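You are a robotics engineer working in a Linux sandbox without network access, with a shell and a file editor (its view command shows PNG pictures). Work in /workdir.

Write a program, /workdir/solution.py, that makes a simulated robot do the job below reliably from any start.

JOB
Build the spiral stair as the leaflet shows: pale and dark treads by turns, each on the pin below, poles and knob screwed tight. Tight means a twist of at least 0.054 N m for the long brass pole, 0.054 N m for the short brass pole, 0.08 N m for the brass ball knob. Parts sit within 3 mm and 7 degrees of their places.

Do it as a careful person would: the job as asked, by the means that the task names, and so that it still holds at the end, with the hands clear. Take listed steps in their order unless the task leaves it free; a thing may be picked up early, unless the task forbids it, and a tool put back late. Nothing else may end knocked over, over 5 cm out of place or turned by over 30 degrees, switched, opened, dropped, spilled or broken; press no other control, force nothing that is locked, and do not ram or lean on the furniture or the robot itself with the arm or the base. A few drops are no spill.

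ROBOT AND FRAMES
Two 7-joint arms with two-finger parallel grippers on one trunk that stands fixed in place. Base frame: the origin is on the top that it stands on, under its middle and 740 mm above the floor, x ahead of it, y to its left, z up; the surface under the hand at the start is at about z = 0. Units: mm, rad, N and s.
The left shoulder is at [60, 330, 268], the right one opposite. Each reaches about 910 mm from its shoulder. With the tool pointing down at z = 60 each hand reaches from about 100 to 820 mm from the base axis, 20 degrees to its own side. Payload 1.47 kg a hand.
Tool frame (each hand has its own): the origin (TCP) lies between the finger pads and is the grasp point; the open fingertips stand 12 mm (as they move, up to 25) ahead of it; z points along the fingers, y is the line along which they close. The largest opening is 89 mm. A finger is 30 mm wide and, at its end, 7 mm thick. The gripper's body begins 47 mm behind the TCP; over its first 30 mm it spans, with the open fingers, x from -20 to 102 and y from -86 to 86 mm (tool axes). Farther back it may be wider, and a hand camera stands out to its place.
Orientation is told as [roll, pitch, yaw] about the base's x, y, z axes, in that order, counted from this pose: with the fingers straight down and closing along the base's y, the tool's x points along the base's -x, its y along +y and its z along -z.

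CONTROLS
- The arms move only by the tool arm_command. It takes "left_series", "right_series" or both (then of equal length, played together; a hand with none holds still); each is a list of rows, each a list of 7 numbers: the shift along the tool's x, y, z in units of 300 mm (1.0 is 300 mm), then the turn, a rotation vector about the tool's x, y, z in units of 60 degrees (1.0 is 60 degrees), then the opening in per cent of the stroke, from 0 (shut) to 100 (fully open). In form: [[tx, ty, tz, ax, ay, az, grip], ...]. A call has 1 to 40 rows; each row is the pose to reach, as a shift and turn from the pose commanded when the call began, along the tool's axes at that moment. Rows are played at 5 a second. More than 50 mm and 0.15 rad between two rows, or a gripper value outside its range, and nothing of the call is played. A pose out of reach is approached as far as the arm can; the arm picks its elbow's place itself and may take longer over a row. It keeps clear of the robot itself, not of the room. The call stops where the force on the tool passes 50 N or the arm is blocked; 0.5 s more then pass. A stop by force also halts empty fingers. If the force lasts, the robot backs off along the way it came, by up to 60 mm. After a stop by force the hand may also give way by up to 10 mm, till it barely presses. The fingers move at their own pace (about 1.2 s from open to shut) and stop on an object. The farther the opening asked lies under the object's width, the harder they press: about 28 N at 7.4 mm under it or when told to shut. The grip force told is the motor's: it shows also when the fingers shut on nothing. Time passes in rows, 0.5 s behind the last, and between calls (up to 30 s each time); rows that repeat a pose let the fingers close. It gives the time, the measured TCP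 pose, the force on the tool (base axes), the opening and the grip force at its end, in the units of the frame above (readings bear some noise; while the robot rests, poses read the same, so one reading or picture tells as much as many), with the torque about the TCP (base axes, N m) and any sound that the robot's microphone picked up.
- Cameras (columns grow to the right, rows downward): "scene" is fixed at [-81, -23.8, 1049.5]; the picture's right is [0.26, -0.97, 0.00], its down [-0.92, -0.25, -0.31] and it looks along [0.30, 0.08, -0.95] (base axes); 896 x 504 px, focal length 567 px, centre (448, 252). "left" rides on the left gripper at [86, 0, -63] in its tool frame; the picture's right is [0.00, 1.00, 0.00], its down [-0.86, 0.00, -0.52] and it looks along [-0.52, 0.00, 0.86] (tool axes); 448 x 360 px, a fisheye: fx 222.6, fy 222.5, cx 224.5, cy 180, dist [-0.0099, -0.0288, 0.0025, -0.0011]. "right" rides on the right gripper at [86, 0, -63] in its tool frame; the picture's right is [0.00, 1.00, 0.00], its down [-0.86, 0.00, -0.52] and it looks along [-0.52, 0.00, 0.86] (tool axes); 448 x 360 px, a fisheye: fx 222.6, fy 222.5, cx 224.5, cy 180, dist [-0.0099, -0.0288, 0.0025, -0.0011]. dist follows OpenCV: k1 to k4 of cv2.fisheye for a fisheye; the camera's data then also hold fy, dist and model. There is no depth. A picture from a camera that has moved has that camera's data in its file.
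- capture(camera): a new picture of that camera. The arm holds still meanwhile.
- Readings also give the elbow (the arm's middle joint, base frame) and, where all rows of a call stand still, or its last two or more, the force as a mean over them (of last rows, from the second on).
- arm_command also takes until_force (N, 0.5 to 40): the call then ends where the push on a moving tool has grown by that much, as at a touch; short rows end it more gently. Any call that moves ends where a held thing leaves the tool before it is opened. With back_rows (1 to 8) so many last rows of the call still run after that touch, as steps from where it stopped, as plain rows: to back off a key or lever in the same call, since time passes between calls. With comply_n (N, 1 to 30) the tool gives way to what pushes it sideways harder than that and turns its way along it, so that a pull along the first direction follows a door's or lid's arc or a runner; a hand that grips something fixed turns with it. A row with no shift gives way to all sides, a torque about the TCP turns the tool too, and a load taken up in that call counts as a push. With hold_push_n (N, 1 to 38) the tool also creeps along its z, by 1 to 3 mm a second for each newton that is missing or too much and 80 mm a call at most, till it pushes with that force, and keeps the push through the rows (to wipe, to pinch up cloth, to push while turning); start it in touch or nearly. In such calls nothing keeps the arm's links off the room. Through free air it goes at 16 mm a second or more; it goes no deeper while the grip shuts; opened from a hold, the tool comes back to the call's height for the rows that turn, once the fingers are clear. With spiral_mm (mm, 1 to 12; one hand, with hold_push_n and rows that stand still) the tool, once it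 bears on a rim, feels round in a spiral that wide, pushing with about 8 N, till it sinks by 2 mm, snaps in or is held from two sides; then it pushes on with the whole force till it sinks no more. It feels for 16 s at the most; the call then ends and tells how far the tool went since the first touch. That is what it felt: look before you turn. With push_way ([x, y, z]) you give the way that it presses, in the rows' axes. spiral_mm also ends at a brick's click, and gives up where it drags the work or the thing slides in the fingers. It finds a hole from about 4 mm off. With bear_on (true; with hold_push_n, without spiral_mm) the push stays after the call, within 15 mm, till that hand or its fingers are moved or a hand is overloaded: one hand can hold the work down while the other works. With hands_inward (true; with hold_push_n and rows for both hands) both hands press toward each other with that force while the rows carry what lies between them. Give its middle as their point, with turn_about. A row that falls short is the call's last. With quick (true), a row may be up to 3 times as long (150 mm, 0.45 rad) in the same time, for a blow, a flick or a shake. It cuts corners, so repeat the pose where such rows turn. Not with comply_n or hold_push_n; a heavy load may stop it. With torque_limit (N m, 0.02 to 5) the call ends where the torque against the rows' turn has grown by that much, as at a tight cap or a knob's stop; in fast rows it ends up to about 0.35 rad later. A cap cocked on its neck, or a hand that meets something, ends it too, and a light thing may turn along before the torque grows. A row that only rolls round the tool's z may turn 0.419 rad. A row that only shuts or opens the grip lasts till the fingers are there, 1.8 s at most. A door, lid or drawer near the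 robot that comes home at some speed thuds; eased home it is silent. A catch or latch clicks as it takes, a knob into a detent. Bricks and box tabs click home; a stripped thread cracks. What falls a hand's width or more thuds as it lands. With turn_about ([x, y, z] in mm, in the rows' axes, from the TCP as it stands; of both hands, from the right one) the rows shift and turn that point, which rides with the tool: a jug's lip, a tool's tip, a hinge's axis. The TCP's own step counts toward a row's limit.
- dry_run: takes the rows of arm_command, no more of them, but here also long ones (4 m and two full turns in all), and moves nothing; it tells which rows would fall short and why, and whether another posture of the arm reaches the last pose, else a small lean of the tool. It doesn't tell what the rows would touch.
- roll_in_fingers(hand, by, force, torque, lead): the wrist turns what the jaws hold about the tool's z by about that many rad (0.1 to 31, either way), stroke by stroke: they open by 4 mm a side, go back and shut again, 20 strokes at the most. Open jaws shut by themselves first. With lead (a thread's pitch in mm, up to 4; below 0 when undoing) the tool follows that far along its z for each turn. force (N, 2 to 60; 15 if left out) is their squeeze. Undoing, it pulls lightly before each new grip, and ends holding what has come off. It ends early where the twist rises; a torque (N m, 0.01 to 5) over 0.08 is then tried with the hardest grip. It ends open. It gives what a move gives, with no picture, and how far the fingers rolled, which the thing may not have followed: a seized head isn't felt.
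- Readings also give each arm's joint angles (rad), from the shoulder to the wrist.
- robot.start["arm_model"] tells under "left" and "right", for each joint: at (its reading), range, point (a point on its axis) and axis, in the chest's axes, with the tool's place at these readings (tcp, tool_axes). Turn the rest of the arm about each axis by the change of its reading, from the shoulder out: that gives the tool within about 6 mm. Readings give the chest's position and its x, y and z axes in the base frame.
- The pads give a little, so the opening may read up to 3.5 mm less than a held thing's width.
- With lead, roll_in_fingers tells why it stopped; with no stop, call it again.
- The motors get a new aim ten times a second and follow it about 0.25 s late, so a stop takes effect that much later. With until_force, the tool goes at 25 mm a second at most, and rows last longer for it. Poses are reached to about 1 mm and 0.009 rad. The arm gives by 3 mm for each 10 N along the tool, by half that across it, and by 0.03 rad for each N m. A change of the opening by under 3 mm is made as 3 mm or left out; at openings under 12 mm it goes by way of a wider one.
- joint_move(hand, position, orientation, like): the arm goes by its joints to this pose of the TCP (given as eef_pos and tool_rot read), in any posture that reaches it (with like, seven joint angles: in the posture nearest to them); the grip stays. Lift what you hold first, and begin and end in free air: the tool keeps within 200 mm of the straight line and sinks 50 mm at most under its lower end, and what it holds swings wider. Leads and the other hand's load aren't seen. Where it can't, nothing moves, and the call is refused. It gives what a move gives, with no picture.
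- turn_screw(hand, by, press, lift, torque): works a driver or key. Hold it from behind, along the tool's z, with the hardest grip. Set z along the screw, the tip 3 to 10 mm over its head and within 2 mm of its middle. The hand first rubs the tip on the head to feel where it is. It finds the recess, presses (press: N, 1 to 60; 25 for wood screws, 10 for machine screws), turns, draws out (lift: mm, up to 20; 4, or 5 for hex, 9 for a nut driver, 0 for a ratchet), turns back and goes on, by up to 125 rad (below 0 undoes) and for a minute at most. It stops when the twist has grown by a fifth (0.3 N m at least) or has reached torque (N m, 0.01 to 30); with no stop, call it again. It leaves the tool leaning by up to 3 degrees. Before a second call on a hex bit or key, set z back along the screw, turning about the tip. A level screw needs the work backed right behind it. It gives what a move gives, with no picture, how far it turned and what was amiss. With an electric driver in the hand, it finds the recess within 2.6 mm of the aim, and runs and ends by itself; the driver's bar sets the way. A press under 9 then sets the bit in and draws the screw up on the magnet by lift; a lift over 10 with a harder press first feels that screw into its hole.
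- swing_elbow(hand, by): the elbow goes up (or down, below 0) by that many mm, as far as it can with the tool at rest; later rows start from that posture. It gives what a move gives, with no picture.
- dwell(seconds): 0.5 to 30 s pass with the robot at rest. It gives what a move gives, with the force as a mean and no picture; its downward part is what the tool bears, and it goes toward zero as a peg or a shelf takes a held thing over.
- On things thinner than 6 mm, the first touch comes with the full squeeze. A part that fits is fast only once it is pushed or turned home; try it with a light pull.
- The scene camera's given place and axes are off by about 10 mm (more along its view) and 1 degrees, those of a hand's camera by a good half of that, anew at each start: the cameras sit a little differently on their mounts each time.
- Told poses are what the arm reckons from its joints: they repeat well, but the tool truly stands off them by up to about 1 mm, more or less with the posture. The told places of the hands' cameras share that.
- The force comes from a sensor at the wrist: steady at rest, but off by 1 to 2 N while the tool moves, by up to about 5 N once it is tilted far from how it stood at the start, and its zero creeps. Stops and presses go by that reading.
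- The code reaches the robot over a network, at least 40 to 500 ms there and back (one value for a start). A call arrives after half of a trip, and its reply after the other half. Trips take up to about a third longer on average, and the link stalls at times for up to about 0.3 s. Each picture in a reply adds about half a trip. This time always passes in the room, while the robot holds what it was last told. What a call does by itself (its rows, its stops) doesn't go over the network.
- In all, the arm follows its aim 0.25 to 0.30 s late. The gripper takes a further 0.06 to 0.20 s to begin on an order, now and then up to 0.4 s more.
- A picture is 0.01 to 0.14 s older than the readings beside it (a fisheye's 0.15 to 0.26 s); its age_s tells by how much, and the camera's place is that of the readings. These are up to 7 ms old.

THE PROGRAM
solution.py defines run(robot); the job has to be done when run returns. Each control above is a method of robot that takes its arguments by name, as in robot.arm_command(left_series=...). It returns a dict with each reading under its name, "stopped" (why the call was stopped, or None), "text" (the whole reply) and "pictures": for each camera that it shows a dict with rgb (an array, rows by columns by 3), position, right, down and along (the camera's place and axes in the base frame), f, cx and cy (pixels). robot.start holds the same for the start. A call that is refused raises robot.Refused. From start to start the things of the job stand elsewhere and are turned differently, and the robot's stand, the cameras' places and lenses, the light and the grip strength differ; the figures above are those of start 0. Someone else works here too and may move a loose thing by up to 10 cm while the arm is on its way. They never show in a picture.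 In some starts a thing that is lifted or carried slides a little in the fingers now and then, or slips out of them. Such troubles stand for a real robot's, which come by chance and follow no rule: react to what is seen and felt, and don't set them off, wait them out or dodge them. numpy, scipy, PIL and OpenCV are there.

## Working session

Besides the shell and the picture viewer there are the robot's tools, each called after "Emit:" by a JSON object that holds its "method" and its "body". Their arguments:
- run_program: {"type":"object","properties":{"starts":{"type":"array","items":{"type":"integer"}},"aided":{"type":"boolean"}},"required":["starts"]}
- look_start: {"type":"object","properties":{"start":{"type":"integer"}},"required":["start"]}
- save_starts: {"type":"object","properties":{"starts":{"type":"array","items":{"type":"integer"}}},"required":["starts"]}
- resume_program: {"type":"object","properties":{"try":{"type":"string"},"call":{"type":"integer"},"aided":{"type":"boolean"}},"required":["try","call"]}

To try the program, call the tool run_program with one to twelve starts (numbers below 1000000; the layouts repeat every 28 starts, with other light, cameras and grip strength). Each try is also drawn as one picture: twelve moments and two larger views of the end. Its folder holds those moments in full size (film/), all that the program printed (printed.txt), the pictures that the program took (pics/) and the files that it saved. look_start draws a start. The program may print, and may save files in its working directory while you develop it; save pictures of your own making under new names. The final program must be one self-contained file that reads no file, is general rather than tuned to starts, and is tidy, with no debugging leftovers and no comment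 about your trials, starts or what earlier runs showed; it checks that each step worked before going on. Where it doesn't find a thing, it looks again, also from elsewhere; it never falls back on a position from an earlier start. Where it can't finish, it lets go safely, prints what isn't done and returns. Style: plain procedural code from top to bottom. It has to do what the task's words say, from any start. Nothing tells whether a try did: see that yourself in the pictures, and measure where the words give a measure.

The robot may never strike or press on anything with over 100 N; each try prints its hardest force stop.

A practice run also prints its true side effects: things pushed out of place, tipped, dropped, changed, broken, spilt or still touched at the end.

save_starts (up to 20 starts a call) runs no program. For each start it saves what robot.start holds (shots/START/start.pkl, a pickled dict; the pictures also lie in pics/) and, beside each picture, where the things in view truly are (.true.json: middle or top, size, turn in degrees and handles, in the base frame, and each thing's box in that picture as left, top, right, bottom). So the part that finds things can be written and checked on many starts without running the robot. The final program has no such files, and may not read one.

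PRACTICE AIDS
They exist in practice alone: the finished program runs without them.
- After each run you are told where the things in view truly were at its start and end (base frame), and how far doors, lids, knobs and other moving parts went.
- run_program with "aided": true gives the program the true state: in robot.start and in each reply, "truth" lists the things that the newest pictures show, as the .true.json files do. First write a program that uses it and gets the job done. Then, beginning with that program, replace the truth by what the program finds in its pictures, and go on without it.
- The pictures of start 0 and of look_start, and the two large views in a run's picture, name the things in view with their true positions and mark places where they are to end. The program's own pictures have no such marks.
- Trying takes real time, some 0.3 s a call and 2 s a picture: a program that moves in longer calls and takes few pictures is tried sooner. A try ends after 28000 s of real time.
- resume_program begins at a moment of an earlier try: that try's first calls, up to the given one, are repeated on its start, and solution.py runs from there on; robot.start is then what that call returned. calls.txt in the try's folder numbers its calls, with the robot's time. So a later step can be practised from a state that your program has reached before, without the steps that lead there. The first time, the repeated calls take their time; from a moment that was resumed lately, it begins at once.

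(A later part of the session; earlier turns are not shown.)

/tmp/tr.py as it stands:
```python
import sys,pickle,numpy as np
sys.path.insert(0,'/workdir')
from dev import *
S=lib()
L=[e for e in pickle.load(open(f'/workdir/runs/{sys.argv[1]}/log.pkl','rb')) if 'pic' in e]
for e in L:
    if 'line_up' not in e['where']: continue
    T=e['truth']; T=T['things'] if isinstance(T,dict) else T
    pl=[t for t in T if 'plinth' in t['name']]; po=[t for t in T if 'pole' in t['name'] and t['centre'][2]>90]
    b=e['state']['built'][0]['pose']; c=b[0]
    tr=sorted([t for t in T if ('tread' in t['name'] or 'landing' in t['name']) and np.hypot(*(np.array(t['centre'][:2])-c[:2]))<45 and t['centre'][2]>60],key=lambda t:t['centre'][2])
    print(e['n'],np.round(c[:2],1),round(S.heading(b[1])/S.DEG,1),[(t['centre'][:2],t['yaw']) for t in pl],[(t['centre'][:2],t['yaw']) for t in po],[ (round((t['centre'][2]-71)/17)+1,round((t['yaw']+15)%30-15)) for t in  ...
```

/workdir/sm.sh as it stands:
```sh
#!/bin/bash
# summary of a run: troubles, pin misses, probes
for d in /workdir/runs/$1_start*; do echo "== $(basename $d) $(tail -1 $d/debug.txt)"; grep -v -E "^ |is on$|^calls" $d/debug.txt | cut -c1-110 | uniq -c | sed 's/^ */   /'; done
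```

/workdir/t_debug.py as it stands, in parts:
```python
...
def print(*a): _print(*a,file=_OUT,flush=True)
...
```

```bash
cd /workdir; cat src/d_job.py
```

```text
# ---------------------------------------------------------------- taking stock

# Where the cameras look from: ahead of the plinth, out to the arm's own side, height, pitch, turn in degrees.
PLINTH_TOUR = [(-70, 0, 230, 0.1, 20), (80, 20, 250, 0.2, 180)]
CLOSE_TOUR = [(-70, 0, 240, 0.1, 60), (30, 70, 240, 0.3, 100), (30, -70, 240, 0.3, 100)]
WIDE_TOUR = {"left": [(0, -40, 300, 0.4, 100), (-20, 220, 310, 0.2, 60), (60, 330, 310, 0.3, 120)],
             "right": [(20, -30, 320, 0.3, 80), (20, 160, 310, 0.3, 100), (0, 310, 310, 0.3, 90)]}


def look(job, arm):
    return make_view(job.robot.capture(camera=arm.name)["pictures"][arm.name], arm)


def tour(job, arm, stops):
    """Pictures from these stops, or from higher up where something is in the way."""
    views = []
    if arm.grip < 100:
        set_grip(job, arm, 100)
    for ahead, out, height, pitch, degrees in stops:
        for more in (0, 40, 80, 120, 160):
            pose = camera_over(job.bench.middle + [ahead, -arm.side * out], height + more, pitch, -arm.side * degrees * DEG)
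            if find_route(job, arm, pose, 12):
                travel(job, arm, pose)
                views.append(look(job, arm))
                break
    return views


def stair(job):
    return [(part.kind, part.place) for part in job.built]


def set_stair(job, pose):
    for part in job.built:
        part.pose = chain((np.array([*pose[0][:2], MAT_TOP]), spin(heading(pose[1]))), part.place)


def seats(job, step):
    """The poses in which a part can go on the stair; a round one can go on at any turn."""
    p, R = chain(job.built[0].pose, step.place)
    return [(p, R)] if step.kind in WEDGE else [(p, spin(a)) for a in np.arange(0, 360, 30) * DEG]


def tip_height(job):
    """How high the topmost stud's tip stands."""
    return MAT_TOP + BOSS_TOP + STUD + sum(POLE_BODY.get(part.kind, 0) for part in job.built)


def on_pole(job, pose):
    return norm(pose[0][:2] - job.built[0].pose[0][:2]) < 5


def first_sight(views):
    """The plinth's pose and quality in the best of these pictures from cameras that are not calibrated yet."""
    return max([(None, 0.0)] + [find_stair([view], (120, 520, -340, 170), alone("plinth"), DEPTH_ERRORS) for view in views],
               key=lambda entry: entry[1])


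def find_bench(job):
    """Find the plinth, learn how the hand cameras sit, and return the pictures taken meanwhile."""
    right, left = job.arms["right"], job.arms["left"]
    views = tour(job, right, [(0, 90, 330, 0.3, 90)]) + tour(job, left, [(0, 140, 330, 0.3, 90)])
    pose, mark = first_sight(views)
    for stop in ((-40, 170, 330, 0.3, 60), (0, 30, 330, 0.3, 110)):
        if mark < 0.5:
            park(job, left)
            pose, mark = first_sight(tour(job, right, [stop]))
    if mark < 0.5:
        raise Trouble("the plinth is not to be seen")
    job.bench, job.built = bench_round(*pose[0][:2]), [Record(kind="plinth", place=(np.zeros(3), np.eye(3)))]
    set_stair(job, pose)
    for arm in (left, right):
        park(job, partner(job, arm))
        views += tour(job, arm, WIDE_TOUR[arm.name][::-1])
        for change in ((0, 0, 0, 0, 0), (20, 40, 40, 0.1, 30), (-20, -30, 60, 0, -40)):
            views += tour(job, arm, np.array(PLINTH_TOUR) + change)
            if pose := calibrate([view for view in views if view.arm is arm], job.built[0].pose):
                break
        else:
            raise Trouble(f"the {arm.name} camera does not make out the plinth")
        job.bench = bench_round(*pose[0][:2])
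        set_stair(job, pose)
    return views


def follow_stair(job, views):
    """Find the stair again, where it was or anywhere near. Returns whether it was found."""
    x, y, _ = job.built[0].pose[0]
    near = best_views(views, job.built[0].pose[0])
    poses = [fit(near, stair(job), (job.built[0].pose[0], spin(a) @ job.built[0].pose[1]), LEVEL) for a in (0, 4 * DEG, -4 * DEG)]
    pose, mark = max(((pose, quality(near, stair(job), pose)) for pose in poses), key=lambda entry: entry[1])
    if mark < 0.4:
        pose, mark = max((pose, mark), find_stair(views, (x - 160, x + 160, y - 200, y + 200), stair(job)),
                         key=lambda entry: entry[1])
    if mark > 0.3:
        set_stair(job, pose)
    return mark > 0.3


def left_on_pole(job, views, kind):
    """A step that hangs on the pole at whatever height and turn, or None."""
    seat = chain(job.built[0].pose, job.steps[0].place)[0]
    near = best_views(views, seat + 30 * UP, 4)
    guesses = [(seat + z * UP, spin(a) @ DROOP)
               for z in np.arange(0, tip_height(job) - seat[2], 3) for a in np.arange(0, 360, 4) * DEG]
    part = near and best_fit(near, kind, likeliest(near, kind, guesses, 5), (1, 1, 5, 0.05, 0.05, 0.3), outlines(job.built))
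    return part if part and part.quality > GOOD and on_pole(job, part.pose) and part.pose[0][2] > seat[2] - 5 else None


def missing(job):
    """The kinds of the parts that are still needed and have not been found."""
    kinds = [step.kind for step in job.steps]
    for part in job.loose:
        kinds.remove(part.kind)
    return kinds


def tell_colours(job, views, before):
    """Treads that have not moved keep their colour; of the others the lightest are the pale ones."""
    treads, unknown = [part for part in job.loose if part.kind == "tread"], []
    for part in treads:
        same = [old for old in before if old.kind == "tread" and old.seen and at_pose(old.pose, part.pose, 8, 0.2)]
        part.pale, part.seen = bool(same) and same[0].pale, True
        unknown += [] if same else [(brightness(views, part), part)]
    lacking = sum(step.pale for step in job.steps) - sum(part.pale for part in treads)
    for rank, (light, part) in enumerate(sorted(unknown, key=lambda entry: -entry[0])):
        part.seen = "tread" not in missing(job)
        part.pale = rank < lacking if part.seen else light > 1.15


def take_stock(job, views, spots=()):
    """Find the stair and the parts that are still to go on it; fallen ones are looked for round the spots.
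    Returns whether all were found."""
    if not follow_stair(job, views):
        return False
    x, y = job.bench.middle
    area, before, doubtful = (x - 230, x + 260, y - 470, y + 470), job.loose, []
    job.loose, job.blocked = [], []
    for part in find_steps(views, area, job.built, len(job.steps) + 10) if len(job.steps) > 1 else ():
        (job.loose if part.quality > GOOD and part.kind in missing(job) else doubtful).append(part)
    for kind in POLE_BODY:
        if kind in missing(job):
            poles = [part for part in job.loose if part.kind in POLE_BODY]
            job.loose += filter(None, [find_pole(views, area, kind, job.built, poles)])
    feet = [part.pose[0] for part in job.loose if part.kind in POLE_BODY]
    if len(feet) == 2 and abs(norm(feet[0] - feet[1]) - 56) < 4:
        job.fixtures = [Record(kind="holder", pose=((feet[0] + feet[1]) / 2, spin(np.arctan2(*(feet[0] - feet[1])[1::-1]))))]
    knob = find_knob(views, area, outlines(things(job)), job.built)
    job.loose += [knob] if knob and knob.quality > GOOD else []
    if job.steps[0].kind in WEDGE and job.steps[0].kind in missing(job):
        job.loose += filter(None, [left_on_pole(job, views, job.steps[0].kind)])
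    hints = [middle_of(part)[:2] for part in doubtful[:2] + [knob] if part and part.quality > 0.42 and part.kind in missing(job)]
    for spot in [*spots[:1], *hints, *spots[1:]]:
        for kind in missing(job)[:3]:
            job.loose = apart(job.loose + list(filter(None, [find_fallen(views, kind, spot, outlines(things(job)))])))
    tell_colours(job, views, before)
    return not missing(job)


def survey(job, part=None):
    """Look closely where a part was last and over the whole mat, and again from elsewhere while any is missing."""
    views, spots = [], []
    if part:
        spots = [middle_of(part)[:2]]
        ahead, left = spots[0] - job.bench.middle
        arm = job.arms[HANDS[int(left > 0)]]
        park(job, partner(job, arm))
        views += tour(job, arm, np.array(CLOSE_TOUR) + [ahead, abs(left), 50 * (part.kind in POLE_BODY), 0, 0])
    for ahead, out, degrees in ((0, 0, 0), (-50, 45, -30), (45, -45, 30)):
        for arm in sorted(job.arms.values(), key=lambda arm: arm.parked):
            park(job, partner(job, arm))
            views += tour(job, arm, np.array(WIDE_TOUR[arm.name]) + [ahead, out, 0, 0, degrees])
        everywhere = [job.bench.middle + [x, y] for y in (0, 190, -190, 380, -380) for x in (110, -90)]
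        if take_stock(job, views, spots + everywhere * (ahead != 0)):
            return


# ---------------------------------------------------------------- ways to hold a part

OPENING = 45   # per cent, round a part
HOVER = 75.0


def grip_of(spot, between, R, width, mark=0.0, mounts=False, back=0.0):
    """A way to hold a part, with a spot of it at a point between the fingers: the tool's pose in the part's axes, the
    width it takes, a mark against it, whether the part can go on the stair like that, and how far the hand has to
    come and go along its fingers."""
    return Record(pose=(spot - R @ between, R), width=width, mark=mark, mounts=mounts, back=back)


def slant(pitch, yaw):
    return tool_axes(0, pitch * DEG, yaw * DEG)


def clear_of_rest(kind, grip, way):
    """Whether an open hand that comes from this way misses what stands up on a step, other than what it grips."""
    rest = SPHERES[kind][SPHERES[kind][:, 2] > 7]
    rest = rest[norm(rest[:, :2] - outward(grip.pose, 22 * UP)[:2]) > 8]
    return all(box_gap(hand_boxes(OPENING * 0.89), np.c_[inward(shifted(grip.pose, far * way), rest[:, :3]), rest[:, 3]]) > 1
               for far in range(0, 60, 10))


def step_grips(kind):
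    """A step is mounted by its hub, with the hand leaning back so that the pole passes between palm and camera.
    To be shifted it may be taken from any side, a tread also by its baluster."""
    behind = WEDGE[kind] / DEG - 180
    mounting = [grip_of(9.9 * UP, [4, 0, 25], slant(28, behind + aside), 24, abs(aside) / 6, True)
                for aside in range(-45, 46, 15)]
    stances = [(8.5, 0, 0), (10.5, -4, 22), (11.5, -4, 40), (10.5, 4, -22)]
    stances += [(11.5, 0, 0), (12.5, -6, 22), (12.5, -8, 40), (12, -6, 55), (12, 6, -45)]   # for one that leans on the mat's edge
    shifting = [grip_of(height * UP, [x, 0, 25], slant(pitch, behind + aside), 24, abs(pitch) / 10 + height - 8.5)
                for height, x, pitch in stances for aside in range(0, 360, 20)]
    if kind == "tread":
        shifting += [grip_of(np.array([*polar(63.2, 10.5), height]), [4 * np.sign(pitch), 0, 25], slant(pitch, yaw),
                             2.5, 12 + 3 * (pitch < 0))
                     for height, pitch in ((28, 26), (32, 40), (36, 55), (28, -26), (32, -40)) for yaw in range(0, 360, 20)]
    return mounting + [grip for grip in shifting if clear_of_rest(kind, grip, UP)]


def step_pinches(kind):
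    """A step that has fallen over is pinched by the faces of its plate or of its hub."""
    middle, half = WEDGE[kind] / DEG, WEDGE[kind] / DEG - 1.2   # its sides run this far to the left and right
    edges = [(np.add(polar(along, middle + side * half), polar(2, middle + side * (half + 90))), middle + side * (half + 90), 6)
             for side in (1, -1) for along in (34, 58)]
    edges += [((0, 0), middle + aside, RISE) for aside in (135, 180, 225)]
    pinches = []
    for xy, outside, width in edges:
        for aside in (0, 25, -25, 50, -50):
            z = np.array([*polar(-1, outside + aside), 0])
            pinches += [grip_of(np.array([*xy, width / 2]), [0, 0, 25 if width < RISE else 20],
                                np.array([np.cross(y, z), y, z]).T, width, abs(aside) / 10, back=25) for y in (UP, -UP)]
    return [grip for grip in pinches if clear_of_rest(kind, grip, -grip.pose[1][:, 2])]


def lying_grips(spot, between, rest, widths):
    """Grips on a round part that lies like this; widths tells what it measures at each turn of the hand."""
    grips = [grip_of(rest @ spot, between, slant(pitch, yaw + back), width, width / 2 + abs(pitch - 5) / 10)
             for pitch in (0, 30, -30) for yaw, width in widths.items() for back in (0, 180)]
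    for grip in grips:
        grip.pose = chain((np.zeros(3), rest.T), grip.pose)
    return grips


def knob_grips():
    """Along its axis to screw it on, slanting to stand it up, and from any side to shift it as it stands or lies."""
    ball_middle, turns = BALL_MIDDLE * UP, range(0, 360, 30)
    return ([grip_of(ball_middle, [0, 0, 15], slant(0, yaw), 24, 0, True) for yaw in turns]
            + [grip_of(ball_middle, [0, 0, 18], slant(pitch, 180), 24, abs(pitch - 53) / 3) for pitch in (48, 53, 58)]
            + [grip_of(ball_middle, [0, 0, 18], slant(30, yaw), 24, 10) for yaw in turns]
            + lying_grips(16 * UP, [0, 0, 19], KNOB_LYING, {0: 24, 15: 24, -15: 24, 40: 31, -40: 31, 65: 33, -65: 33, 90: 31}))


def pole_grips(body):
    """Along its axis to screw it on, slanting to stand it up, and across to shift it as it lies."""
    middle = (body / 2 + 8) * UP
    return ([grip_of((body - 9) * UP, [0, 0, 0], slant(0, yaw), 12, 0, True) for yaw in range(0, 360, 30)]
            + [grip_of(middle, [-4, 0, 24], slant(-pitch, 0), 12, abs(pitch - 45) / 3) for pitch in (35, 45, 55)]
            + [grip_of(middle, [4, 0, 23], slant(59, 180), 12, 5)]
            + lying_grips(middle, [0, 0, 22], turn([0, 90 * DEG, 0]), {0: 12}))


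GRIPS = {"tread": step_grips("tread"), "landing": step_grips("landing"), "knob": knob_grips(),
         **{kind: pole_grips(body) for kind, body in POLE_BODY.items()}}
PINCHES = {kind: step_pinches(kind) for kind in WEDGE}


# ---------------------------------------------------------------- planning a step

def drawn_back(tool, grip):
    return shifted(tool, -grip.back * tool[1][:, 2])


def hover(job, pose):
    """How far a part has to be lifted from a pose to be clear."""
    return max(HOVER, (tip_height(job) + 15 - pose[0][2]) * on_pole(job, pose))


def room(job, arm, tool, grip, rise, cloud):
    """The smallest gap round an open hand that comes down on a pose."""
    near = drawn_back(tool, grip)
    over = shifted(near, rise * UP)
    q = posture(arm, over) if tool[1][2, 2] < -0.5 else None
    if not within_limits(arm, q, 0.15):
        return -np.inf
    return line_gap(job, arm, q, sweep(over, near, 30) + [tool] * bool(grip.back), OPENING * 0.89, cloud)[0]


def imagine(job, arm, tool, part=None, grip=None):
    """The job and the arm as they would be with this hand at a pose, holding a part, and the other at rest."""
    arms = {name: Record(**vars(real)) for name, real in job.arms.items()}
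    for ghost in arms.values():
        ghost.aim = tool if ghost.name == arm.name else rest_pose(job, ghost)
        ghost.q, ghost.width, ghost.grip = posture(ghost, ghost.aim), OPENING * 0.89, OPENING
    arms[arm.name].held, arms[arm.name].in_hand = part, grip and invert(grip.pose)
< truncated lines 295-446 >
...3, 0), (-3, 0), (0, 3), (0, -3))]
        freedom = ((8, 8, 1, 0.03, 0.03, 0.1) if part.kind in WEDGE else
                   (8, 8, 0.3, 0.002, 0.002, 0.1 if lean(part.pose[1]) > 0.3 else 1e-4))
        seen = best_fit([view], part.kind, guesses, freedom, blockers)
    if seen.quality < (0.42 if part.kind in WEDGE and not has_fallen(part) else 0.33):
        raise Trouble("it is no longer where it was")
    part.pose = seen.pose


def pick_up(job, arm, part, grip):
    park(job, partner(job, arm))
    arm.grip, lift = OPENING, hover(job, part.pose)
    travel(job, arm, shifted(drawn_back(chain(part.pose, grip.pose), grip), lift * UP))
    see_again(job, part, look(job, arm))
    tool = chain(part.pose, grip.pose)
    near = drawn_back(tool, grip)
    move(job, arm, shifted(near, (lift - 5) * UP))
    if (feel(job, arm, shifted(near, 8 * UP), 6) or grip.back and feel(job, arm, near, 5, 2.0) or feel(job, arm, tool, 5, 1.5)):
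        if norm(arm.pose[0] - tool[0]) > 4:
            raise Trouble("something is in the fingers' way")
        rise(job, arm, 1.5)
    set_grip(job, arm, 0)
    if abs(arm.width - grip.width) > max(0.22 * grip.width, 1.6):
        set_grip(job, arm, OPENING)
        raise Trouble("the fingers did not close on it as they should")
    arm.held, arm.in_hand, arm.holding = part, chain(invert(arm.pose), part.pose), grip
    arm.in_hand[0][1] = invert(grip.pose)[0][1]   # the fingers have centred it
    if on_pole(job, part.pose) and feel(job, arm, shifted(arm.aim, (lift - 10) * UP), 15):
        raise Trouble("it does not come off the pole")
    rise(job, arm, 10 if on_pole(job, part.pose) else lift)
    check_hold(job, arm)


def see_load(job, arm, view):
    """Measure how the held part sits in the fingers, where it may have slid. Returns whether it was made out."""
    check_hold(job, arm)
    kind = arm.held.kind
    if kind == "knob":   # its ball hides the rest
        return True

    def slid(x, z, pitch, twist):
        R, pinch = turn([0, pitch, 0]) @ turn(twist * arm.in_hand[1][:, 2]), np.array([0, 0, 20])
        return chain(view.tool, chain((pinch - R @ pinch + [x, 0, z], R), arm.in_hand))

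    slides, pitches = (0, 3, 6, 9) + (-4,) * (kind in WEDGE), (0, 0.04, -0.04, 0.1, -0.1, 0.2, -0.2, 0.35, -0.35)
    guesses = [slid(0, z, 0, 0) for z in slides] + [slid(0, 0, pitch, 0) for pitch in pitches[1:]]
    if kind in WEDGE:
        ways = product((-3, 0, 3, 6), slides, pitches, np.arange(-18, 19, 3) * DEG)
        guesses += likeliest([view], kind, [slid(*how) for how in ways], 3)
    freedom = (3, 3, 3, 0.1, 0.1, 0.1) if kind in WEDGE else (1, 1, 0.1, 0.01, 0.01, 0.01)
    seen, other = best_fit([view], kind, guesses[:1], freedom), best_fit([view], kind, guesses[1:], freedom)
    seen = other if other.quality > seen.quality + 0.04 else seen
    if seen.quality > 0.35:
        arm.in_hand = chain(invert(view.tool), seen.pose)
    return seen.quality > 0.35


def let_go(job, arm, by):
    release(job, arm)
    set_grip(job, arm, OPENING)
    if arm.holding.back:
        move(job, arm, drawn_back(arm.aim, arm.holding), 3)
    rise(job, arm, by)


def put_down(job, arm, pose):
    travel(job, arm, shifted(chain(pose, invert(arm.in_hand)), HOVER * UP))
    see_load(job, arm, look(job, arm))
    tool = chain(pose, invert(arm.in_hand))
    move(job, arm, shifted(tool, (HOVER - 5) * UP))
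    if not feel(job, arm, shifted(tool, 6 * UP), 6):
        feel(job, arm, shifted(tool, -6 * UP), 4, 1.0)
    if height_over(arm, tool) > 8:
        job.blocked.append(Record(kind=arm.held.kind, pose=pose))
        raise Trouble("something lies where it was to be put down")
    part = arm.held
    let_go(job, arm, HOVER)
    part.pose = shifted(part.pose, (pose[0][2] - part.pose[0][2]) * UP)


def put_aside(job, arm):
    """Put the held part down wherever there is room for it."""
    part = arm.held
    grip = Record(**{**vars(arm.holding), "pose": invert(arm.in_hand)})
    hold = Record(arm=arm, grip=grip, over=shifted(arm.aim, 20 * UP), clouds=clouds_for(job, arm, part))
    way = first_that_fits(job, part, [hold], resting_places(job, part))
    put_down(job, arm, way.goal if way else part.pose)


# ---------------------------------------------------------------- building

PROBES = [(0, 0)] + [polar(size, a) for size, count in ((1.0, 6), (1.9, 12)) for a in np.arange(count) * 360 / count]
SIDEWAYS_STIFFNESS = 2.5   # N per mm
SINKS = {"tread": 7, "landing": 7, "long pole": 4.5, "short pole": 4.5, "knob": 2}   # at least, once it is past the rim
PINS = {"plinth": np.array([*polar(57.2, 120), 32]), "tread": np.array([*polar(57.2, 30), 20])}
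TIGHT = {"long pole": 0.085, "short pole": 0.085, "knob": 0.12}   # N m, half as much again as is asked
THREAD = {"long pole": 6 * np.pi, "short pole": 6 * np.pi, "knob": 12 * np.pi}   # the turn that runs it down


def see_axis(job, step, view, blockers):
    """Where the stair's axis stands at its top. A step goes by the pole, a round part by the boss or hub round the stud."""
    top = [part for part in job.built if part.kind in POLE_BODY][-1] if step.kind in WEDGE else job.built[-1]
    blockers, freedom = blockers + outlines(part for part in job.built if part is not top), (2, 2, 0.01, 1e-4, 1e-4, 1e-4)
    if step.kind in WEDGE:
        return fit([view], alone(top.kind), top.pose, freedom, (3, 2, 1.5), blockers)[0][:2]
    guesses = [shifted(top.pose, [x, y, 0]) for x, y in product((0, -2, 2), repeat=2)]
    return best_fit([view], "hub" if top.kind in WEDGE else "boss", guesses, freedom, blockers).pose[0][:2]


def line_up(job, arm, step, seat):
    """Hold the part beside the stair's top, and measure both in one picture. Returns the tool's pose with the
    part seated."""
    travel(job, arm, beside_stair(job, step.kind, seat, chain(seat, invert(arm.in_hand))))
    view = look(job, arm)
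    if not see_load(job, arm, view):
        raise Trouble("it cannot be made out in the fingers")
    load = chain(view.tool, arm.in_hand)
    blockers = [(step.kind, load)]
    pose = fit([view], stair(job), job.built[0].pose, LEVEL, blockers=blockers)
    if quality([view], stair(job), pose, blockers) < 0.3:
        raise Trouble("the stair is no longer where it was")
    set_stair(job, pose)
    R = seats(job, step)[0][1] if step.kind in WEDGE else upright(load[1][:, 2]) @ load[1]
    return chain((np.array([*see_axis(job, step, view, blockers), seat[0][2]]), R), invert(arm.in_hand))


def enter(job, arm, tool, rim):
    """Lower the part past a rim that lies this high over its seat, trying round about if it catches there.
    Returns the tool's pose with the part seated."""
    if feel(job, arm, shifted(tool, (rim + 5) * UP), 6, 2.5):
        raise Trouble("it does not go over the stud")
    probes, heights, level, sinks = list(PROBES), {}, rim + 1, SINKS[arm.held.kind]
    while probes:
        probe = probes.pop(0)
        aim = shifted(tool, [*probe, 0])
        move(job, arm, shifted(aim, (level + 4) * UP), 10)
        unloaded = arm.force
        feel(job, arm, shifted(aim, (rim - 8) * UP), 4, 0.5)
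        check_hold(job, arm)
        heights[probe] = height_over(arm, aim)
        if heights[probe] < level - sinks:
            return shifted(aim, (arm.force - unloaded) * [1, 1, 0] / SIDEWAYS_STIFFNESS)
        rise(job, arm, level + 4 - heights[probe])
        level, deepest = np.clip(heights[probe], level, rim + 3), min(heights, key=heights.get)
        if heights[deepest] < level - sinks:   # the rim lies higher than was thought: it had gone past it there
            probes.insert(0, deepest)
    raise Trouble("it does not go on")


def turn_to_pin(job, arm):
    """Take a close look at the held step and the one below. Returns the turn that brings its hole over the pin."""
    view = look(job, arm)
    see_load(job, arm, view)
    load, below = chain(view.tool, arm.in_hand), [part for part in job.built if part.kind in PINS][-1]
    guesses = [(below.pose[0], spin(a * DEG) @ below.pose[1]) for a in (0, 2, -2, 4, -4)]
    blockers = [(arm.held.kind, load)] + outlines(part for part in job.built if part is not below)
    seen = best_fit([view], below.kind, guesses, (1, 1, 1, 0.02, 0.02, 0.06), blockers)
    x, y, _ = inward(load, outward(seen.pose if seen.quality > 0.35 else below.pose, PINS[below.kind]))
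    return np.arctan2(y, x)


def thread_on(job, arm, tool):
    """Slide a step down the pole and on to the pin below."""
    poles = np.vstack([spheres_at(part.kind, chain(invert(tool), part.pose)) for part in job.built if part.kind in POLE_BODY])
    if box_gap(hand_boxes(40), poles) < -1:
        raise Trouble("it has slid so that the hand would meet the pole")
    tool = enter(job, arm, tool, tip_height(job) - STUD - chain(tool, arm.in_hand)[0][2])
    hub = chain(tool, arm.in_hand)[0]
    if feel(job, arm, shifted(tool, 8 * UP), 9) and height_over(arm, tool) > 10:
        raise Trouble("it sticks on the pole")
    miss = turn_to_pin(job, arm)
    for _ in range(4):
        tool = chain((hub, spin(np.clip(miss, -6 * DEG, 6 * DEG))), shifted(tool, -hub))
        move(job, arm, shifted(tool, 7 * UP), 5)
        feel(job, arm, shifted(tool, -3 * UP), 5, 1.0)
        miss = turn_to_pin(job, arm)
        if abs(miss) < 1.3 * DEG and height_over(arm, tool) < 2.2:
            return
        rise(job, arm, 6)
    raise Trouble("it does not go down on its pin")


def roll(job, arm, **how):
    reply = take_readings(job, job.robot.roll_in_fingers(hand=arm.name, force=20, **how))
    arm.aim, arm.grip = arm.pose, arm.width / 0.89
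    return abs(reply["fingers rolled"]), reply["stopped"] or ""


def screw_on(job, arm, tool):
    """Set a pole or the knob on the stud below, run it down and tighten it."""
    tool = enter(job, arm, tool, STUD)
    move(job, arm, shifted(tool, (height_over(arm, tool) + 1.5) * UP), 5)   # takes off any sideways load, which would cock it
    feel(job, arm, tool, 4, 0.5)
    total, stopped = 0.0, ""
    while not stopped and total < THREAD[arm.held.kind] + 20:
        rolled, stopped = roll(job, arm, by=31, torque=TIGHT[arm.held.kind], lead=1.0)
        total += max(rolled, 1)
    if "torque asked" not in stopped or total < 0.7 * THREAD[arm.held.kind]:
        roll(job, arm, by=-min(total + 6, 31), lead=-1.0)
        set_grip(job, arm, 0)
        raise Trouble("the thread does not take")


def lift_clear(job, arm):
    """Raise a hand, over the pole's tip if it is at the stair."""
    at_stair = job.built and norm(arm.aim[0][:2] - job.built[0].pose[0][:2]) < 60
    feel(job, arm, shifted(arm.aim, max(tip_height(job) + 60 - arm.aim[0][2] if at_stair else 0, 25) * UP), 15, 5)


def mount(job, arm, step, seat):
    for last in (False, True):
        try:
            tool = line_up(job, arm, step, seat)
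            clear = height_over(arm, tool)
            move(job, arm, shifted(tool, clear * UP))
            (thread_on if step.kind in WEDGE else screw_on)(job, arm, tool)
            break
        except Trouble as trouble:
            if last or arm.held is None:
                raise
            print(f"{step.name}: {trouble}; lining it up again")
            lift_clear(job, arm)
    part = arm.held
    let_go(job, arm, clear + (15 if step.kind in WEDGE else 45))
    place = chain(step.place, (np.zeros(3), DROOP if step.kind in WEDGE else np.eye(3)))
    done = Record(kind=step.kind, place=place, pose=chain(job.built[0].pose, place))
    if step.kind in WEDGE:
        check_seated(job, done, look(job, arm))
    job.loose = [other for other in job.loose if other is not part]
    job.built.append(done)


def check_seated(job, part, view):
    seen = best_fit([view], part.kind, [part.pose], (2, 2, 2, 0.05, 0.05, 0.1), outlines(job.built))
    if seen.quality < 0.3 or not at_pose(seen.pose, part.pose, 6, 6 * DEG):
        raise Trouble("it does not sit as it should")


def back_off(job):
    """After a mishap: lift the hands clear and put down what they still hold."""
    for arm in job.arms.values():
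        if not arm.parked:
            if arm.held is None and arm.grip < OPENING:
                set_grip(job, arm, OPENING)
            lift_clear(job, arm)
        if arm.held:
            check_hold(job, arm)
            put_aside(job, arm)


def try_step(job, step):
    """One try at a step. Returns whether the part is on; if not, job.last is the part that was handled."""
    job.last = None
    job.last, moves = choose(job, step)
    for way in moves:
        try:
            pick_up(job, way.arm, job.last, way.grip)
        except Trouble:
            job.failed.append((way.arm, chain(job.last.pose, way.grip.pose)))
            raise
        if way.on_stair:
            mount(job, way.arm, step, way.goal)
        else:
            put_down(job, way.arm, way.goal)
    return moves[-1].on_stair


def do_step(job, step):
    for tries in range(12):
        try:
            if tries:
                back_off(job)
                survey(job, job.last)
            if try_step(job, step):
                return
        except (Trouble, job.robot.Refused) as trouble:
            print(f"{step.name}: {trouble}")
    raise Trouble(f"too many tries at the {step.name} went wrong")


def clear_hands(job):
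    for arm in sorted(job.arms.values(), key=lambda arm: arm.parked):
        try:
            if arm.held:
                feel(job, arm, shifted(arm.aim, -arm.aim[0][2] * UP), 5)
                let_go(job, arm, HOVER)
            park(job, arm)
        except (Trouble, job.robot.Refused) as trouble:
            print(f"the {arm.name} hand is not clear: {trouble}")


def leaflet():
    """The steps in their order, each with its place in the plinth's axes."""
    def entry(name, kind, height, angle=0.0, pale=False):
        return Record(name=name, kind=kind, pale=pale, place=((BOSS_TOP + height) * UP, spin(angle)))

    treads = [entry(f"tread {k + 1}", "tread", k * RISE, FIRST_PIN + k * 30 * DEG, k % 2 == 0) for k in range(11)]
    return ([entry("long pole", "long pole", 0)] + treads[:7]
            + [entry("short pole", "short pole", POLE_BODY["long pole"])] + treads[7:]
            + [entry("landing", "landing", 11 * RISE, FIRST_PIN + 330 * DEG), entry("knob", "knob", sum(POLE_BODY.values()))])


def new_job(robot):
    job = Record(robot=robot, arms={name: make_arm(robot.start, name) for name in HANDS}, bench=bench_round(320, 0),
                 built=[], loose=[], fixtures=[], blocked=[], failed=[], last=None, margin=4, steps=leaflet())
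    take_readings(job, robot.start)
    for arm in job.arms.values():
        arm.aim = arm.pose
    return job


def run(robot):
    job = new_job(robot)
    try:
        if not take_stock(job, find_bench(job)):
            survey(job)
        while job.steps:
            do_step(job, job.steps[0])
            print(job.steps.pop(0).name, "is on")
    except (Trouble, robot.Refused) as trouble:
        print(f"Stopping: {trouble}. Not done: {', '.join(step.name for step in job.steps)}.")
    clear_hands(job)
```

```bash
cd /workdir; ./sm.sh 042; ls runs/042_start149; grep -n -i -E "roll" runs/042_start149/debug.txt | head -20; grep -n -i -E "roll" runs/042_start149/calls.txt | head; cat src/t_debug.py
```

```text
== 042_start134 calls 606 real 1573 robot 1581.0
   1 tread 8: it is no longer where it was
== 042_start141 calls 599 real 1395 robot 1405.3
== 042_start145 calls 656 real 1728 robot 1765.1
== 042_start146 calls 590 real 1417 robot 1356.9
== 042_start147 calls 659 real 1570 robot 1650.0
   1 tread 3: the tread slipped out of the fingers
== 042_start148 calls 619 real 1468 robot 1528.8
   1 tread 2: the tread slipped out of the fingers
== 042_start149 calls 757 real 1725 robot 1745.1
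   1 tread 1: the tread slipped out of the fingers
   1 short pole: the short pole slipped out of the fingers
== 042_start150 calls 606 real 1510 robot 1421.5
== 042_start151 calls 660 real 1676 robot 1754.7
== 042_start152 calls 689 real 1625 robot 1607.4
   1 tread 7: it does not go on; lining it up again
== 042_start153 calls 789 real 1725 robot 1785.4
   2 knob: no hand has room to take it
== 042_start154 calls 689 real 1779 robot 1816.1
   1 knob: the knob slipped out of the fingers
calls.txt
debug.txt
film
film.png
log.pkl
pics
printed.txt
solution.py
8:    75 roll_in_fingers ['time: 218.1', 'fingers rolled: 1.99', 'strokes: 3', 'stopped: the twist at the wrist rose to the torque asked for'] [324.7, -79.5, 148.3] [330.4, -480.9, 250.2]
135:    528 roll_in_fingers ['time: 1159.0', 'fingers rolled: 2.321', 'strokes: 3', 'stopped: the twist at the wrist rose to the torque asked for'] [324.0, -80.2, 234.6] [330.1, -480.5, 249.8]
215:    753 roll_in_fingers ['time: 1738.5', 'fingers rolled: 5.533', 'strokes: 4', 'stopped: the twist at the wrist rose to the torque asked for'] [324.3, -78.9, 277.6] [329.9, -480.5, 250.2]
74:74 194.5 s roll_in_fingers
75:75 218.1 s roll_in_fingers
527:527 1135.0 s roll_in_fingers
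528:528 1159.0 s roll_in_fingers
751:751 1642.4 s roll_in_fingers
752:752 1702.8 s roll_in_fingers
753:753 1738.5 s roll_in_fingerscat: src/t_debug.py: No such file or directory
```

```bash
cd /workdir; cat t_debug.py; for r in 039 040 042; do for d in runs/${r}_start*; do echo "$(basename $d): $(grep roll_in $d/debug.txt | sed -E "s/.*time: ([0-9.]+).*rolled: ([-0-9.]+).*stopped: the twist[^']*'\] (.*)/\2 \3/" | awk '{printf "%s z%s / z%s | ", $1, $4, $7}')"; done; done; grep -l SOUND runs/042*/debug.txt
```

```text
# ======== development wrapper
import pickle as _pk, time as _tm, traceback as _tb, functools as _ft, copy as _cp
_print=print; _OUT=open('debug.txt','w')
def print(*a): _print(*a,file=_OUT,flush=True)
_LOG=[]; _J=[None]; _T={}
def _r(a,n=1): return np.round(np.array(a,float),n).tolist()
def _ps(p): return f"{_r(p[0])} y{heading(p[1])/DEG:.1f} l{lean(p[1])/DEG:.1f}"
def _state(job):
    f=lambda L:[dict(p.__dict__) for p in L]
    return dict(built=f(job.built),loose=f(job.loose),fixtures=f(job.fixtures),nsteps=len(job.steps),bench=job.bench.middle,
      arms={h:{k:(v if k!='held' else (v and v.kind)) for k,v in a.__dict__.items()} for h,a in job.arms.items()})
class _Rob:
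    def __init__(s,r): s.r=r; s.n=0; s.start=r.start; s.Refused=r.Refused; s.last=r.start
    def __getattr__(s,k):
        def f(**kw):
            s.n+=1; rep=getattr(s.r,k)(**kw); s.last=rep
            if k=='capture':
                pic=dict(rep['pictures'][kw['camera']]); pic['rgb']=np.array(pic['rgb'])
                _LOG.append(dict(n=s.n,hand=kw['camera'],pic=pic,truth=rep.get('truth'),state=_cp.deepcopy(_state(_J[0])),where=[x.name for x in _tb.extract_stack()[-6:-1]]))
            if (k=='roll_in_fingers' and rep.get('stopped')) or 'spiral_mm' in kw or (rep.get('stopped') and not ('until_force' in kw and 'as much as was asked' in rep['stopped'])) or 'out of reach' in rep.get('text',''):
                print('   ',s.n,k,[l[:230] for l in rep['text'].split('\n') if not l.startswith(('left_','right_','chest','left j','right j'))],rep.get('left_eef_pos'),rep.get('right_eef_pos'))
            snd=[l for l in rep.get('text','').split('\n') if 'sound' in l.lower() or 'heard' in l.lower()]
            if snd: print('    SOUND',s.n,k,snd)
            return rep
        return f
def _wrap(name,after):
    f=globals()[name]
    @_ft.wraps(f)
    def g(*a,**k):
        before=_cp.deepcopy(a[1].in_hand) if name=='see_load' else _tm.process_time()
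        r=f(*a,**k); s=after(r,before,*a,**k)
        if s: print(f'  [{_J[0].robot.n}] {name}',s)
        return r
    globals()[name]=g
_take=take_readings
def take_readings(job,reply):
    _J[0]=job; return _take(job,reply)
_Q=[]
_bf=best_fit
def best_fit(*a,**k):
    r=_bf(*a,**k); _Q.append(r.quality); _T['fit']=r; return r
_wrap('take_stock',lambda r,t,job,v,sp=(): f"{r} {len(v)}v {_tm.process_time()-t:.0f}s stair {_ps(job.built[0].pose)} "+' '.join(f"{p.kind[:3]}{p.quality:.2f}"+(('P' if p.pale else 'D') if p.kind=='tread' else '')+(f"/l{lean(p.pose[1])/DEG:.0f}" if lean(p.pose[1])>.4 else '') for p in job.loose))
_wrap('choose',lambda r,t,job,st: f"{st.name}: {_ps(r[0].pose)} {_tm.process_time()-t:.1f}s "+' > '.join(f"{m.arm.name} y{heading(m.grip.pose[1])/DEG:.0f} l{180-lean(m.grip.pose[1])/DEG:.0f} w{m.grip.width}"+('' if m.on_stair else ' to '+_ps(m.goal)) for m in r[1]))
_wrap('pick_up',lambda r,t,job,arm,part,grip: f"{_ps(part.pose)} q{_Q[-1]:.2f} w{arm.width}")
_wrap('see_load',lambda r,b,job,arm,view: f"q{_Q[-2]:.2f}/{_Q[-1]:.2f} d{_r(arm.in_hand[0]-b[0])} r{_r(turn_between(b[1],arm.in_hand[1])/DEG)} w{arm.width}")
_wrap('line_up',lambda r,t,job,arm,st,seat: f"stair {_ps(job.built[0].pose)} axis {_r(chain(r,arm.in_hand)[0])} tool {_ps(r)}")
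_wrap('feel',lambda r,t,job,arm,pose,force,step=4: (f"{r} off {_r(arm.pose[0]-pose[0])} F{_r(arm.force)} w{arm.width}" if r or step<=1 else None))
_wrap('check_seated',lambda r,t,job,part,view: f"q{_Q[-1]:.2f} d{_r(_T['fit'].pose[0]-part.pose[0])} r{_r(turn_between(part.pose[1],_T['fit'].pose[1])@part.pose[1]/DEG)}")
_wrap('turn_to_pin',lambda r,t,job,arm: f"{r/DEG:.2f} q{_Q[-1]:.2f} below y{heading(_T['fit'].pose[1])/DEG:.1f} z{arm.pose[0][2]:.1f}")
_wrap('find_fallen',lambda r,t,v,kind,spot,known: f"{kind} at {_r(spot,0)}: "+(f"{_ps(r.pose)} q{r.quality:.2f}" if r else 'none'))
_wrap('left_on_pole',lambda r,t,job,v,kind: f"{bool(r)} {_ps(_T['fit'].pose)} q{_Q[-1]:.2f}")
_ds=do_step
def do_step(job,step):
    _LOG.append(dict(n=job.robot.n,state=_cp.deepcopy(_state(job)),where=['step',step.name])); return _ds(job,step)
def _restore(rob,run_name,n):
    L=_pk.load(open(f'/workdir/runs/{run_name}/log.pkl','rb')); st=[e for e in L if e['n']<=n][-1]['state']; R=Record
    job=R(robot=rob,built=[R(**p) for p in st['built']],loose=[R(**p) for p in st['loose']],fixtures=[R(**p) for p in st['fixtures']],bench=bench_round(*st['bench']),arms={h:R(**a) for h,a in st['arms'].items()},steps=leaflet()[-st['nsteps']:],failed=[],blocked=[],margin=4,last=None)
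    for a in job.arms.values():
        if a.held: a.held=min((p for p in job.loose if p.kind==a.held),key=lambda p:0)
    _J[0]=job; rob.n=n
    if 'left_eef_pos' in rob.start: take_readings(job,rob.start)
    return job
_run=run
def run(robot):
    t=_tm.time(); rob=_Rob(robot)
    try: _run(rob)
    except Exception: print(_tb.format_exc()[-900:])
    print('calls',rob.n,'real',round(_tm.time()-t),'robot',rob.last.get('time'))
    _pk.dump(_LOG,open('log.pkl','wb'))
    _OUT.close(); _print('END calls',rob.n,'real',round(_tm.time()-t),'left',len(_J[0].steps))
039_start112: 1.902 z148.9] / z249.8] | 1.833 z235.4] / z250.2] | 5.585 z277.5] / z250.3] | 
039_start119: 1.99 z147.2] / z250.0] | 1.85 z234.1] / z250.0] | 5.62 z279.2] / z250.6] | 
039_start123: 1.885 z149.2] / z249.8] | 1.885 z234.7] / z249.9] | 5.498 z279.8] / z250.1] | 
039_start124: 18.588 z147.6] / z250.3] | 1.92 z236.4] / z250.1] | 5.428 z280.9] / z250.0] | 
039_start125: 2.112 z149.5] / z250.0] | 1.885 z236.1] / z250.1] | 5.585 z278.1] / z249.6] | 
039_start126: 2.147 z148.4] / z250.4] | 1.902 z235.2] / z250.4] | 5.585 z278.7] / z250.1] | 
039_start127: 1.885 z147.5] / z249.9] | 1.466 z236.3] / z250.1] | 5.498 z278.4] / z249.8] | 
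039_start128: 2.321 z148.0] / z249.6] | 1.902 z234.6] / z250.0] | 5.585 z278.2] / z249.8] | 
039_start129: 2.147 z148.4] / z249.8] | 2.129 z235.8] / z250.2] | 4.154 z277.8] / z249.6] | 
039_start130: 2.164 z148.9] / z250.1] | 18.588 z235.3] / z250.1] | 5.411 z279.3] / z250.0] | 
039_start131: 1.902 z148.4] / z249.9] | 1.815 z234.8] / z249.4] | 5.585 z279.5] / z249.8] | 
039_start132: 1.902 z147.5] / z250.1] | 1.833 z234.1] / z249.8] | 5.585 z278.1] / z249.3] | 
040_start133: 1.955 z148.1] / z250.1] | 18.553 z235.0] / z250.2] | 2.426 z276.7] / z249.6] | 
040_start134: 1.955 z150.0] / z249.9] | 1.902 z235.7] / z250.1] | 5.585 z278.9] / z249.7] | 
040_start135: 1.972 z148.1] / z249.6] | 1.92 z234.7] / z249.7] | 2.531 z279.3] / z249.6] | 
040_start136: 1.902 z148.3] / z250.0] | 2.025 z233.3] / z250.2] | 5.603 z279.2] / z249.9] | 
040_start137: 1.972 z148.5] / z250.1] | 1.902 z234.0] / z250.8] | 5.603 z280.2] / z250.1] | 
040_start138: 1.885 z148.9] / z249.5] | 1.815 z235.1] / z250.0] | 5.585 z278.9] / z249.7] | 
040_start139: 1.902 z147.8] / z249.7] | 1.815 z234.1] / z250.1] | 5.393 z279.0] / z250.1] | 
040_start140: 2.286 z149.0] / z249.3] | 1.815 z234.6] / z249.8] | 5.568 z277.0] / z249.7] | 
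040_start141: 2.321 z148.5] / z249.7] | 2.321 z233.8] / z249.9] | 594 z1230.9', / z0.524', | 595 z1233.0', / z0.0', | 
040_start142: 1.99 z148.3] / z249.9] | 1.92 z235.8] / z250.2] | 5.428 z278.4] / z250.1] | 
040_start143: 1.955 z149.5] / z249.8] | 1.902 z235.4] / z250.2] | 2.513 z280.1] / z249.5] | 
040_start144: 1.972 z148.8] / z249.8] | 1.902 z236.1] / z250.1] | 5.393 z276.3] / z250.2] | 
042_start134: 1.955 z148.9] / z250.2] | 1.484 z235.9] / z250.2] | 5.498 z280.0] / z250.3] | 
042_start141: 2.775 z148.0] / z249.6] | 18.85 z236.8] / z250.2] | 2.513 z279.6] / z249.6] | 
042_start145: 1.885 z149.9] / z250.2] | 2.321 z233.5] / z250.0] | 5.393 z279.2] / z250.0] | 
042_start146: 18.867 z148.8] / z250.1] | 18.867 z234.6] / z249.9] | 5.62 z279.9] / z249.8] | 
042_start147: 1.92 z148.0] / z249.9] | 1.518 z235.8] / z250.3] | 5.533 z278.3] / z249.9] | 
042_start148: 1.955 z149.4] / z250.2] | 2.321 z234.2] / z249.7] | 5.393 z280.7] / z249.9] | 
042_start149: 1.99 z148.3] / z250.2] | 2.321 z234.6] / z249.8] | 5.533 z277.6] / z250.2] | 
042_start150: 18.832 z149.2] / z250.4] | 18.85 z233.7] / z249.9] | 5.515 z278.9] / z249.5] | 
042_start151: 2.304 z148.9] / z249.6] | 2.304 z235.1] / z250.1] | 5.376 z279.0] / z250.5] | 
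042_start152: 2.426 z148.3] / z250.2] | 1.885 z233.7] / z250.0] | 6.44 z278.5] / z250.5] | 
042_start153: 1.937 z148.5] / z250.6] | 2.164 z235.3] / z249.8] | 5.428 z278.0] / z250.5] | 
042_start154: 1.972 z149.7] / z250.1] | 1.902 z233.9] / z250.4] | 5.603 z281.2] / z250.2] | 
```

```bash
cd /workdir; cat tr.py; cat > pyaw.py <<'E'
import pickle,sys,glob,numpy as np,re
for d in sorted(glob.glob(f'runs/{sys.argv[1]}_start*')):
    L=pickle.load(open(d+'/log.pkl','rb'))
    out={}
    for e in L:
        t=e.get('truth')
        if not t: continue
        items=t if isinstance(t,list) else sum(t.values(),[]) 
        for it in items:
            nm=it.get('name','')
            if 'pole' in nm or 'knob' in nm:
                out.setdefault(nm,[]).append((e['n'],it))
    if len(sys.argv)>2: 
        for k,v in out.items(): print(k,v[-1])
        break
E
python - <<'E'
import pickle,sys
sys.path.insert(0,'/workdir')
L=pickle.load(open('/workdir/runs/042_start149/log.pkl','rb'))
e=[e for e in L if e.get('truth')][-1]
print(e['n'],type(e['truth']))
print(str(e['truth'])[:2500])
E
```

```text
import sys,pickle,numpy as np
run=sys.argv[1]; lo,hi=int(sys.argv[2]),int(sys.argv[3])
L=pickle.load(open(f'runs/{run}/log.pkl','rb'))
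for e in L:
    if e.get('truth') and lo<=e['n']<=hi and e['where'][-2] in ('line_up','mount'):
        T=e['truth']
        px,py=e['state']['built'][0]['pose'][0][:2]
        out=[]
        for t in T:
            m=t['centre']
            if np.hypot(m[0]-px,m[1]-py)<50 and 'pole' not in t['name']: out.append((m[2],f"{t['name'][:4]}{[int(v) for v in m]}y{t['yaw']:.0f}t{t['tilt']}"))
        print(e['n'],e['where'][-2],' '.join(o[1] for o in sorted(out)))
744 <class 'list'>
[{'name': 'pale maple tread', 'centre': [353.0, -64.0, 206.0], 'size': [80.0, 55.0, 65.0], 'yaw': 1.0, 'tilt': 2, 'foot_top_z': [173.0, 240.0]}, {'name': 'dark walnut tread', 'centre': [293.0, -80.0, 88.0], 'size': [80.0, 55.0, 65.0], 'yaw': 151.0, 'tilt': 1, 'foot_top_z': [55.0, 121.0]}, {'name': 'pale maple tread', 'centre': [297.0, -96.0, 105.0], 'size': [80.0, 55.0, 65.0], 'yaw': -179.0, 'tilt': 1, 'foot_top_z': [72.0, 138.0]}, {'name': 'dark walnut tread', 'centre': [357.0, -80.0, 189.0], 'size': [80.0, 55.0, 65.0], 'yaw': -29.0, 'tilt': 1, 'foot_top_z': [156.0, 223.0]}, {'name': 'pale maple tread', 'centre': [325.0, -112.0, 139.0], 'size': [80.0, 55.0, 65.0], 'yaw': -119.0, 'tilt': 1, 'foot_top_z': [106.0, 171.0]}, {'name': 'dark walnut tread', 'centre': [309.0, -108.0, 122.0], 'size': [80.0, 55.0, 65.0], 'yaw': -149.0, 'tilt': 1, 'foot_top_z': [89.0, 155.0]}, {'name': 'pale maple tread', 'centre': [325.0, -47.0, 240.0], 'size': [80.0, 55.0, 65.0], 'yaw': 61.0, 'tilt': 2, 'foot_top_z': [206.0, 274.0]}, {'name': 'dark walnut tread', 'centre': [341.0, -51.0, 223.0], 'size': [80.0, 55.0, 65.0], 'yaw': 31.0, 'tilt': 2, 'foot_top_z': [189.0, 257.0]}, {'name': 'pale maple tread', 'centre': [353.0, -96.0, 172.0], 'size': [80.0, 55.0, 65.0], 'yaw': -59.0, 'tilt': 1, 'foot_top_z': [139.0, 206.0]}, {'name':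 'dark walnut tread', 'centre': [341.0, -107.0, 155.0], 'size': [80.0, 55.0, 65.0], 'yaw': -89.0, 'tilt': 1, 'foot_top_z': [122.0, 189.0]}, {'name': 'pale maple tread', 'centre': [297.0, -64.0, 71.0], 'size': [80.0, 55.0, 65.0], 'yaw': 120.0, 'tilt': 0, 'foot_top_z': [39.0, 104.0]}, {'name': 'railed landing', 'centre': [295.0, -51.0, 260.0], 'size': [80.0, 79.0, 71.0], 'yaw': 91.0, 'tilt': 3, 'foot_top_z': [221.0, 298.0]}, {'name': 'long brass pole', 'centre': [324.0, -80.0, 103.0], 'size': [12.0, 12.0, 128.0], 'yaw': 80.0, 'tilt': 0, 'foot_top_z': [39.0, 167.0]}, {'name': 'short brass pole', 'centre': [324.0, -80.0, 206.0], 'size': [12.0, 12.0, 95.0], 'yaw': 26.0, 'tilt': 0, 'foot_top_z': [158.0, 254.0]}, {'name': 'brass ball knob', 'centre': [346.0, -80.0, 278.0], 'size': [24.0, 24.0, 31.0], 'yaw': -169.0, 'tilt': 0, 'foot_top_z': [263.0, 294.0]}, {'name': 'yellow duster', 'centre': [384.0, -595.0, 16.0], 'corners': [[303.0, -594.0, 21.0], [432.0, -686.0, 6.0], [520.0, -630.0, 1.0], [324.0, -547.0, 17.0]], 'top_z': 49.0, 'own_corners': [[398.0, -622.0, 1.0], [309.0, -589.0, 1.0], [392.0, -646.0, 21.0], [520.0, -630.0, 1.0]], 'lies_open': 0.28}]
```

```bash
cd /workdir; cat > pyaw.py <<'E'
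import pickle,sys,glob,numpy as np,re
for d in sorted(glob.glob(f'runs/{sys.argv[1]}_start*')):
    try: L=pickle.load(open(d+'/log.pkl','rb'))
    except Exception as ex: print(d,ex); continue
    rolls=[int(l.split()[0]) for l in open(d+'/debug.txt') if 'roll_in_fingers' in l and 'torque asked' in l]
    s=''
    for nm,k in (('long brass pole',0),('short brass pole',1)):
        seq=[]
        for e in L:
            for it in e.get('truth') or []:
                if it['name']==nm and len(rolls)>k and e['n']>rolls[k]:
                    if not seq or abs(seq[-1][1]-it['yaw'])>0.5: seq.append((e['n'],it['yaw']))
        s+=f' {nm[:5]} '+' '.join(f'{n}:{y:.0f}' for n,y in seq)
    print(d[5:],rolls,s)
E
python pyaw.py 042; python pyaw.py 040;  python pyaw.py 039
```

```text
042_start134 [75, 328, 602]  long  85:90 334:93 short 334:96
042_start141 [75, 358, 595]  long  83:75 short 365:95
042_start145 [76, 412, 651]  long  86:75 419:78 short 419:81
042_start146 [78, 328, 586]  long  87:74 short 334:50 487:49
042_start147 [75, 408, 655]  long  85:83 416:81 short 416:91
042_start148 [76, 404, 615]  long  82:82 409:75 short 409:67
042_start149 [75, 528, 753]  long  85:83 535:80 short 535:26
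042_start150 [78, 354, 602]  long  88:80 360:76 short 360:66
042_start151 [77, 380, 656]  long  87:44 386:42 short 386:76
042_start152 [76, 429, 685]  long  87:74 435:67 short 435:68
042_start153 [100, 424, 785]  long  110:75 short 434:75
042_start154 [76, 364, 685]  long  82:94 371:91 short 371:75
040_start133 [73, 357, 592]  long  83:91 363:90 short 363:88
040_start134 [158, 453, 684]  long  168:87 short 459:90
040_start135 [75, 356, 672]  long  86:90 short 363:90
040_start136 [78, 370, 612]  long  88:90 short 376:90
040_start137 [73, 433, 660]  long  83:98 439:90 short 439:82
040_start138 [76, 424, 761]  long  86:96 430:90 short 430:84
040_start139 [77, 555, 872]  long  87:97 561:91 short 561:84
040_start140 [77, 363, 650]  long  85:96 369:90 short 369:84
040_start141 [73, 316]  long  81:93 324:91 short 324:91
040_start142 [74, 367, 575]  long  84:100 373:92 short 373:83
040_start143 [75, 356, 616]  long  85:90 362:94 short 362:97
040_start144 [73, 337, 623]  long  81:96 344:91 short 344:86
039_start112 [78, 396, 717]  long  87:94 404:91 short 404:91
039_start119 [85, 451, 672]  long  91:89 short 457:92
039_start123 [78, 364, 662]  long  88:93 370:94 short 370:97
039_start124 [73, 468, 799]  long  84:97 474:90 short 474:85
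039_start125 [75, 431, 800]  long  85:89 439:92 short 439:97
039_start126 [74, 441, 806]  long  85:96 391:97 394:96 418:97 448:92 short 448:83
039_start127 [77, 581, 798]  long  83:96 short 587:95
039_start128 [73, 390, 630]  long  83:90 396:91 short 396:95
039_start129 [76, 377, 607]  long  86:94 382:90 short 382:85
039_start130 [124, 584, 949]  long  134:90 short 590:90
039_start131 [77, 352, 628]  long  86:93 358:90 short 358:86
039_start132 [77, 324, 593]  long  87:90 short 333:93
```

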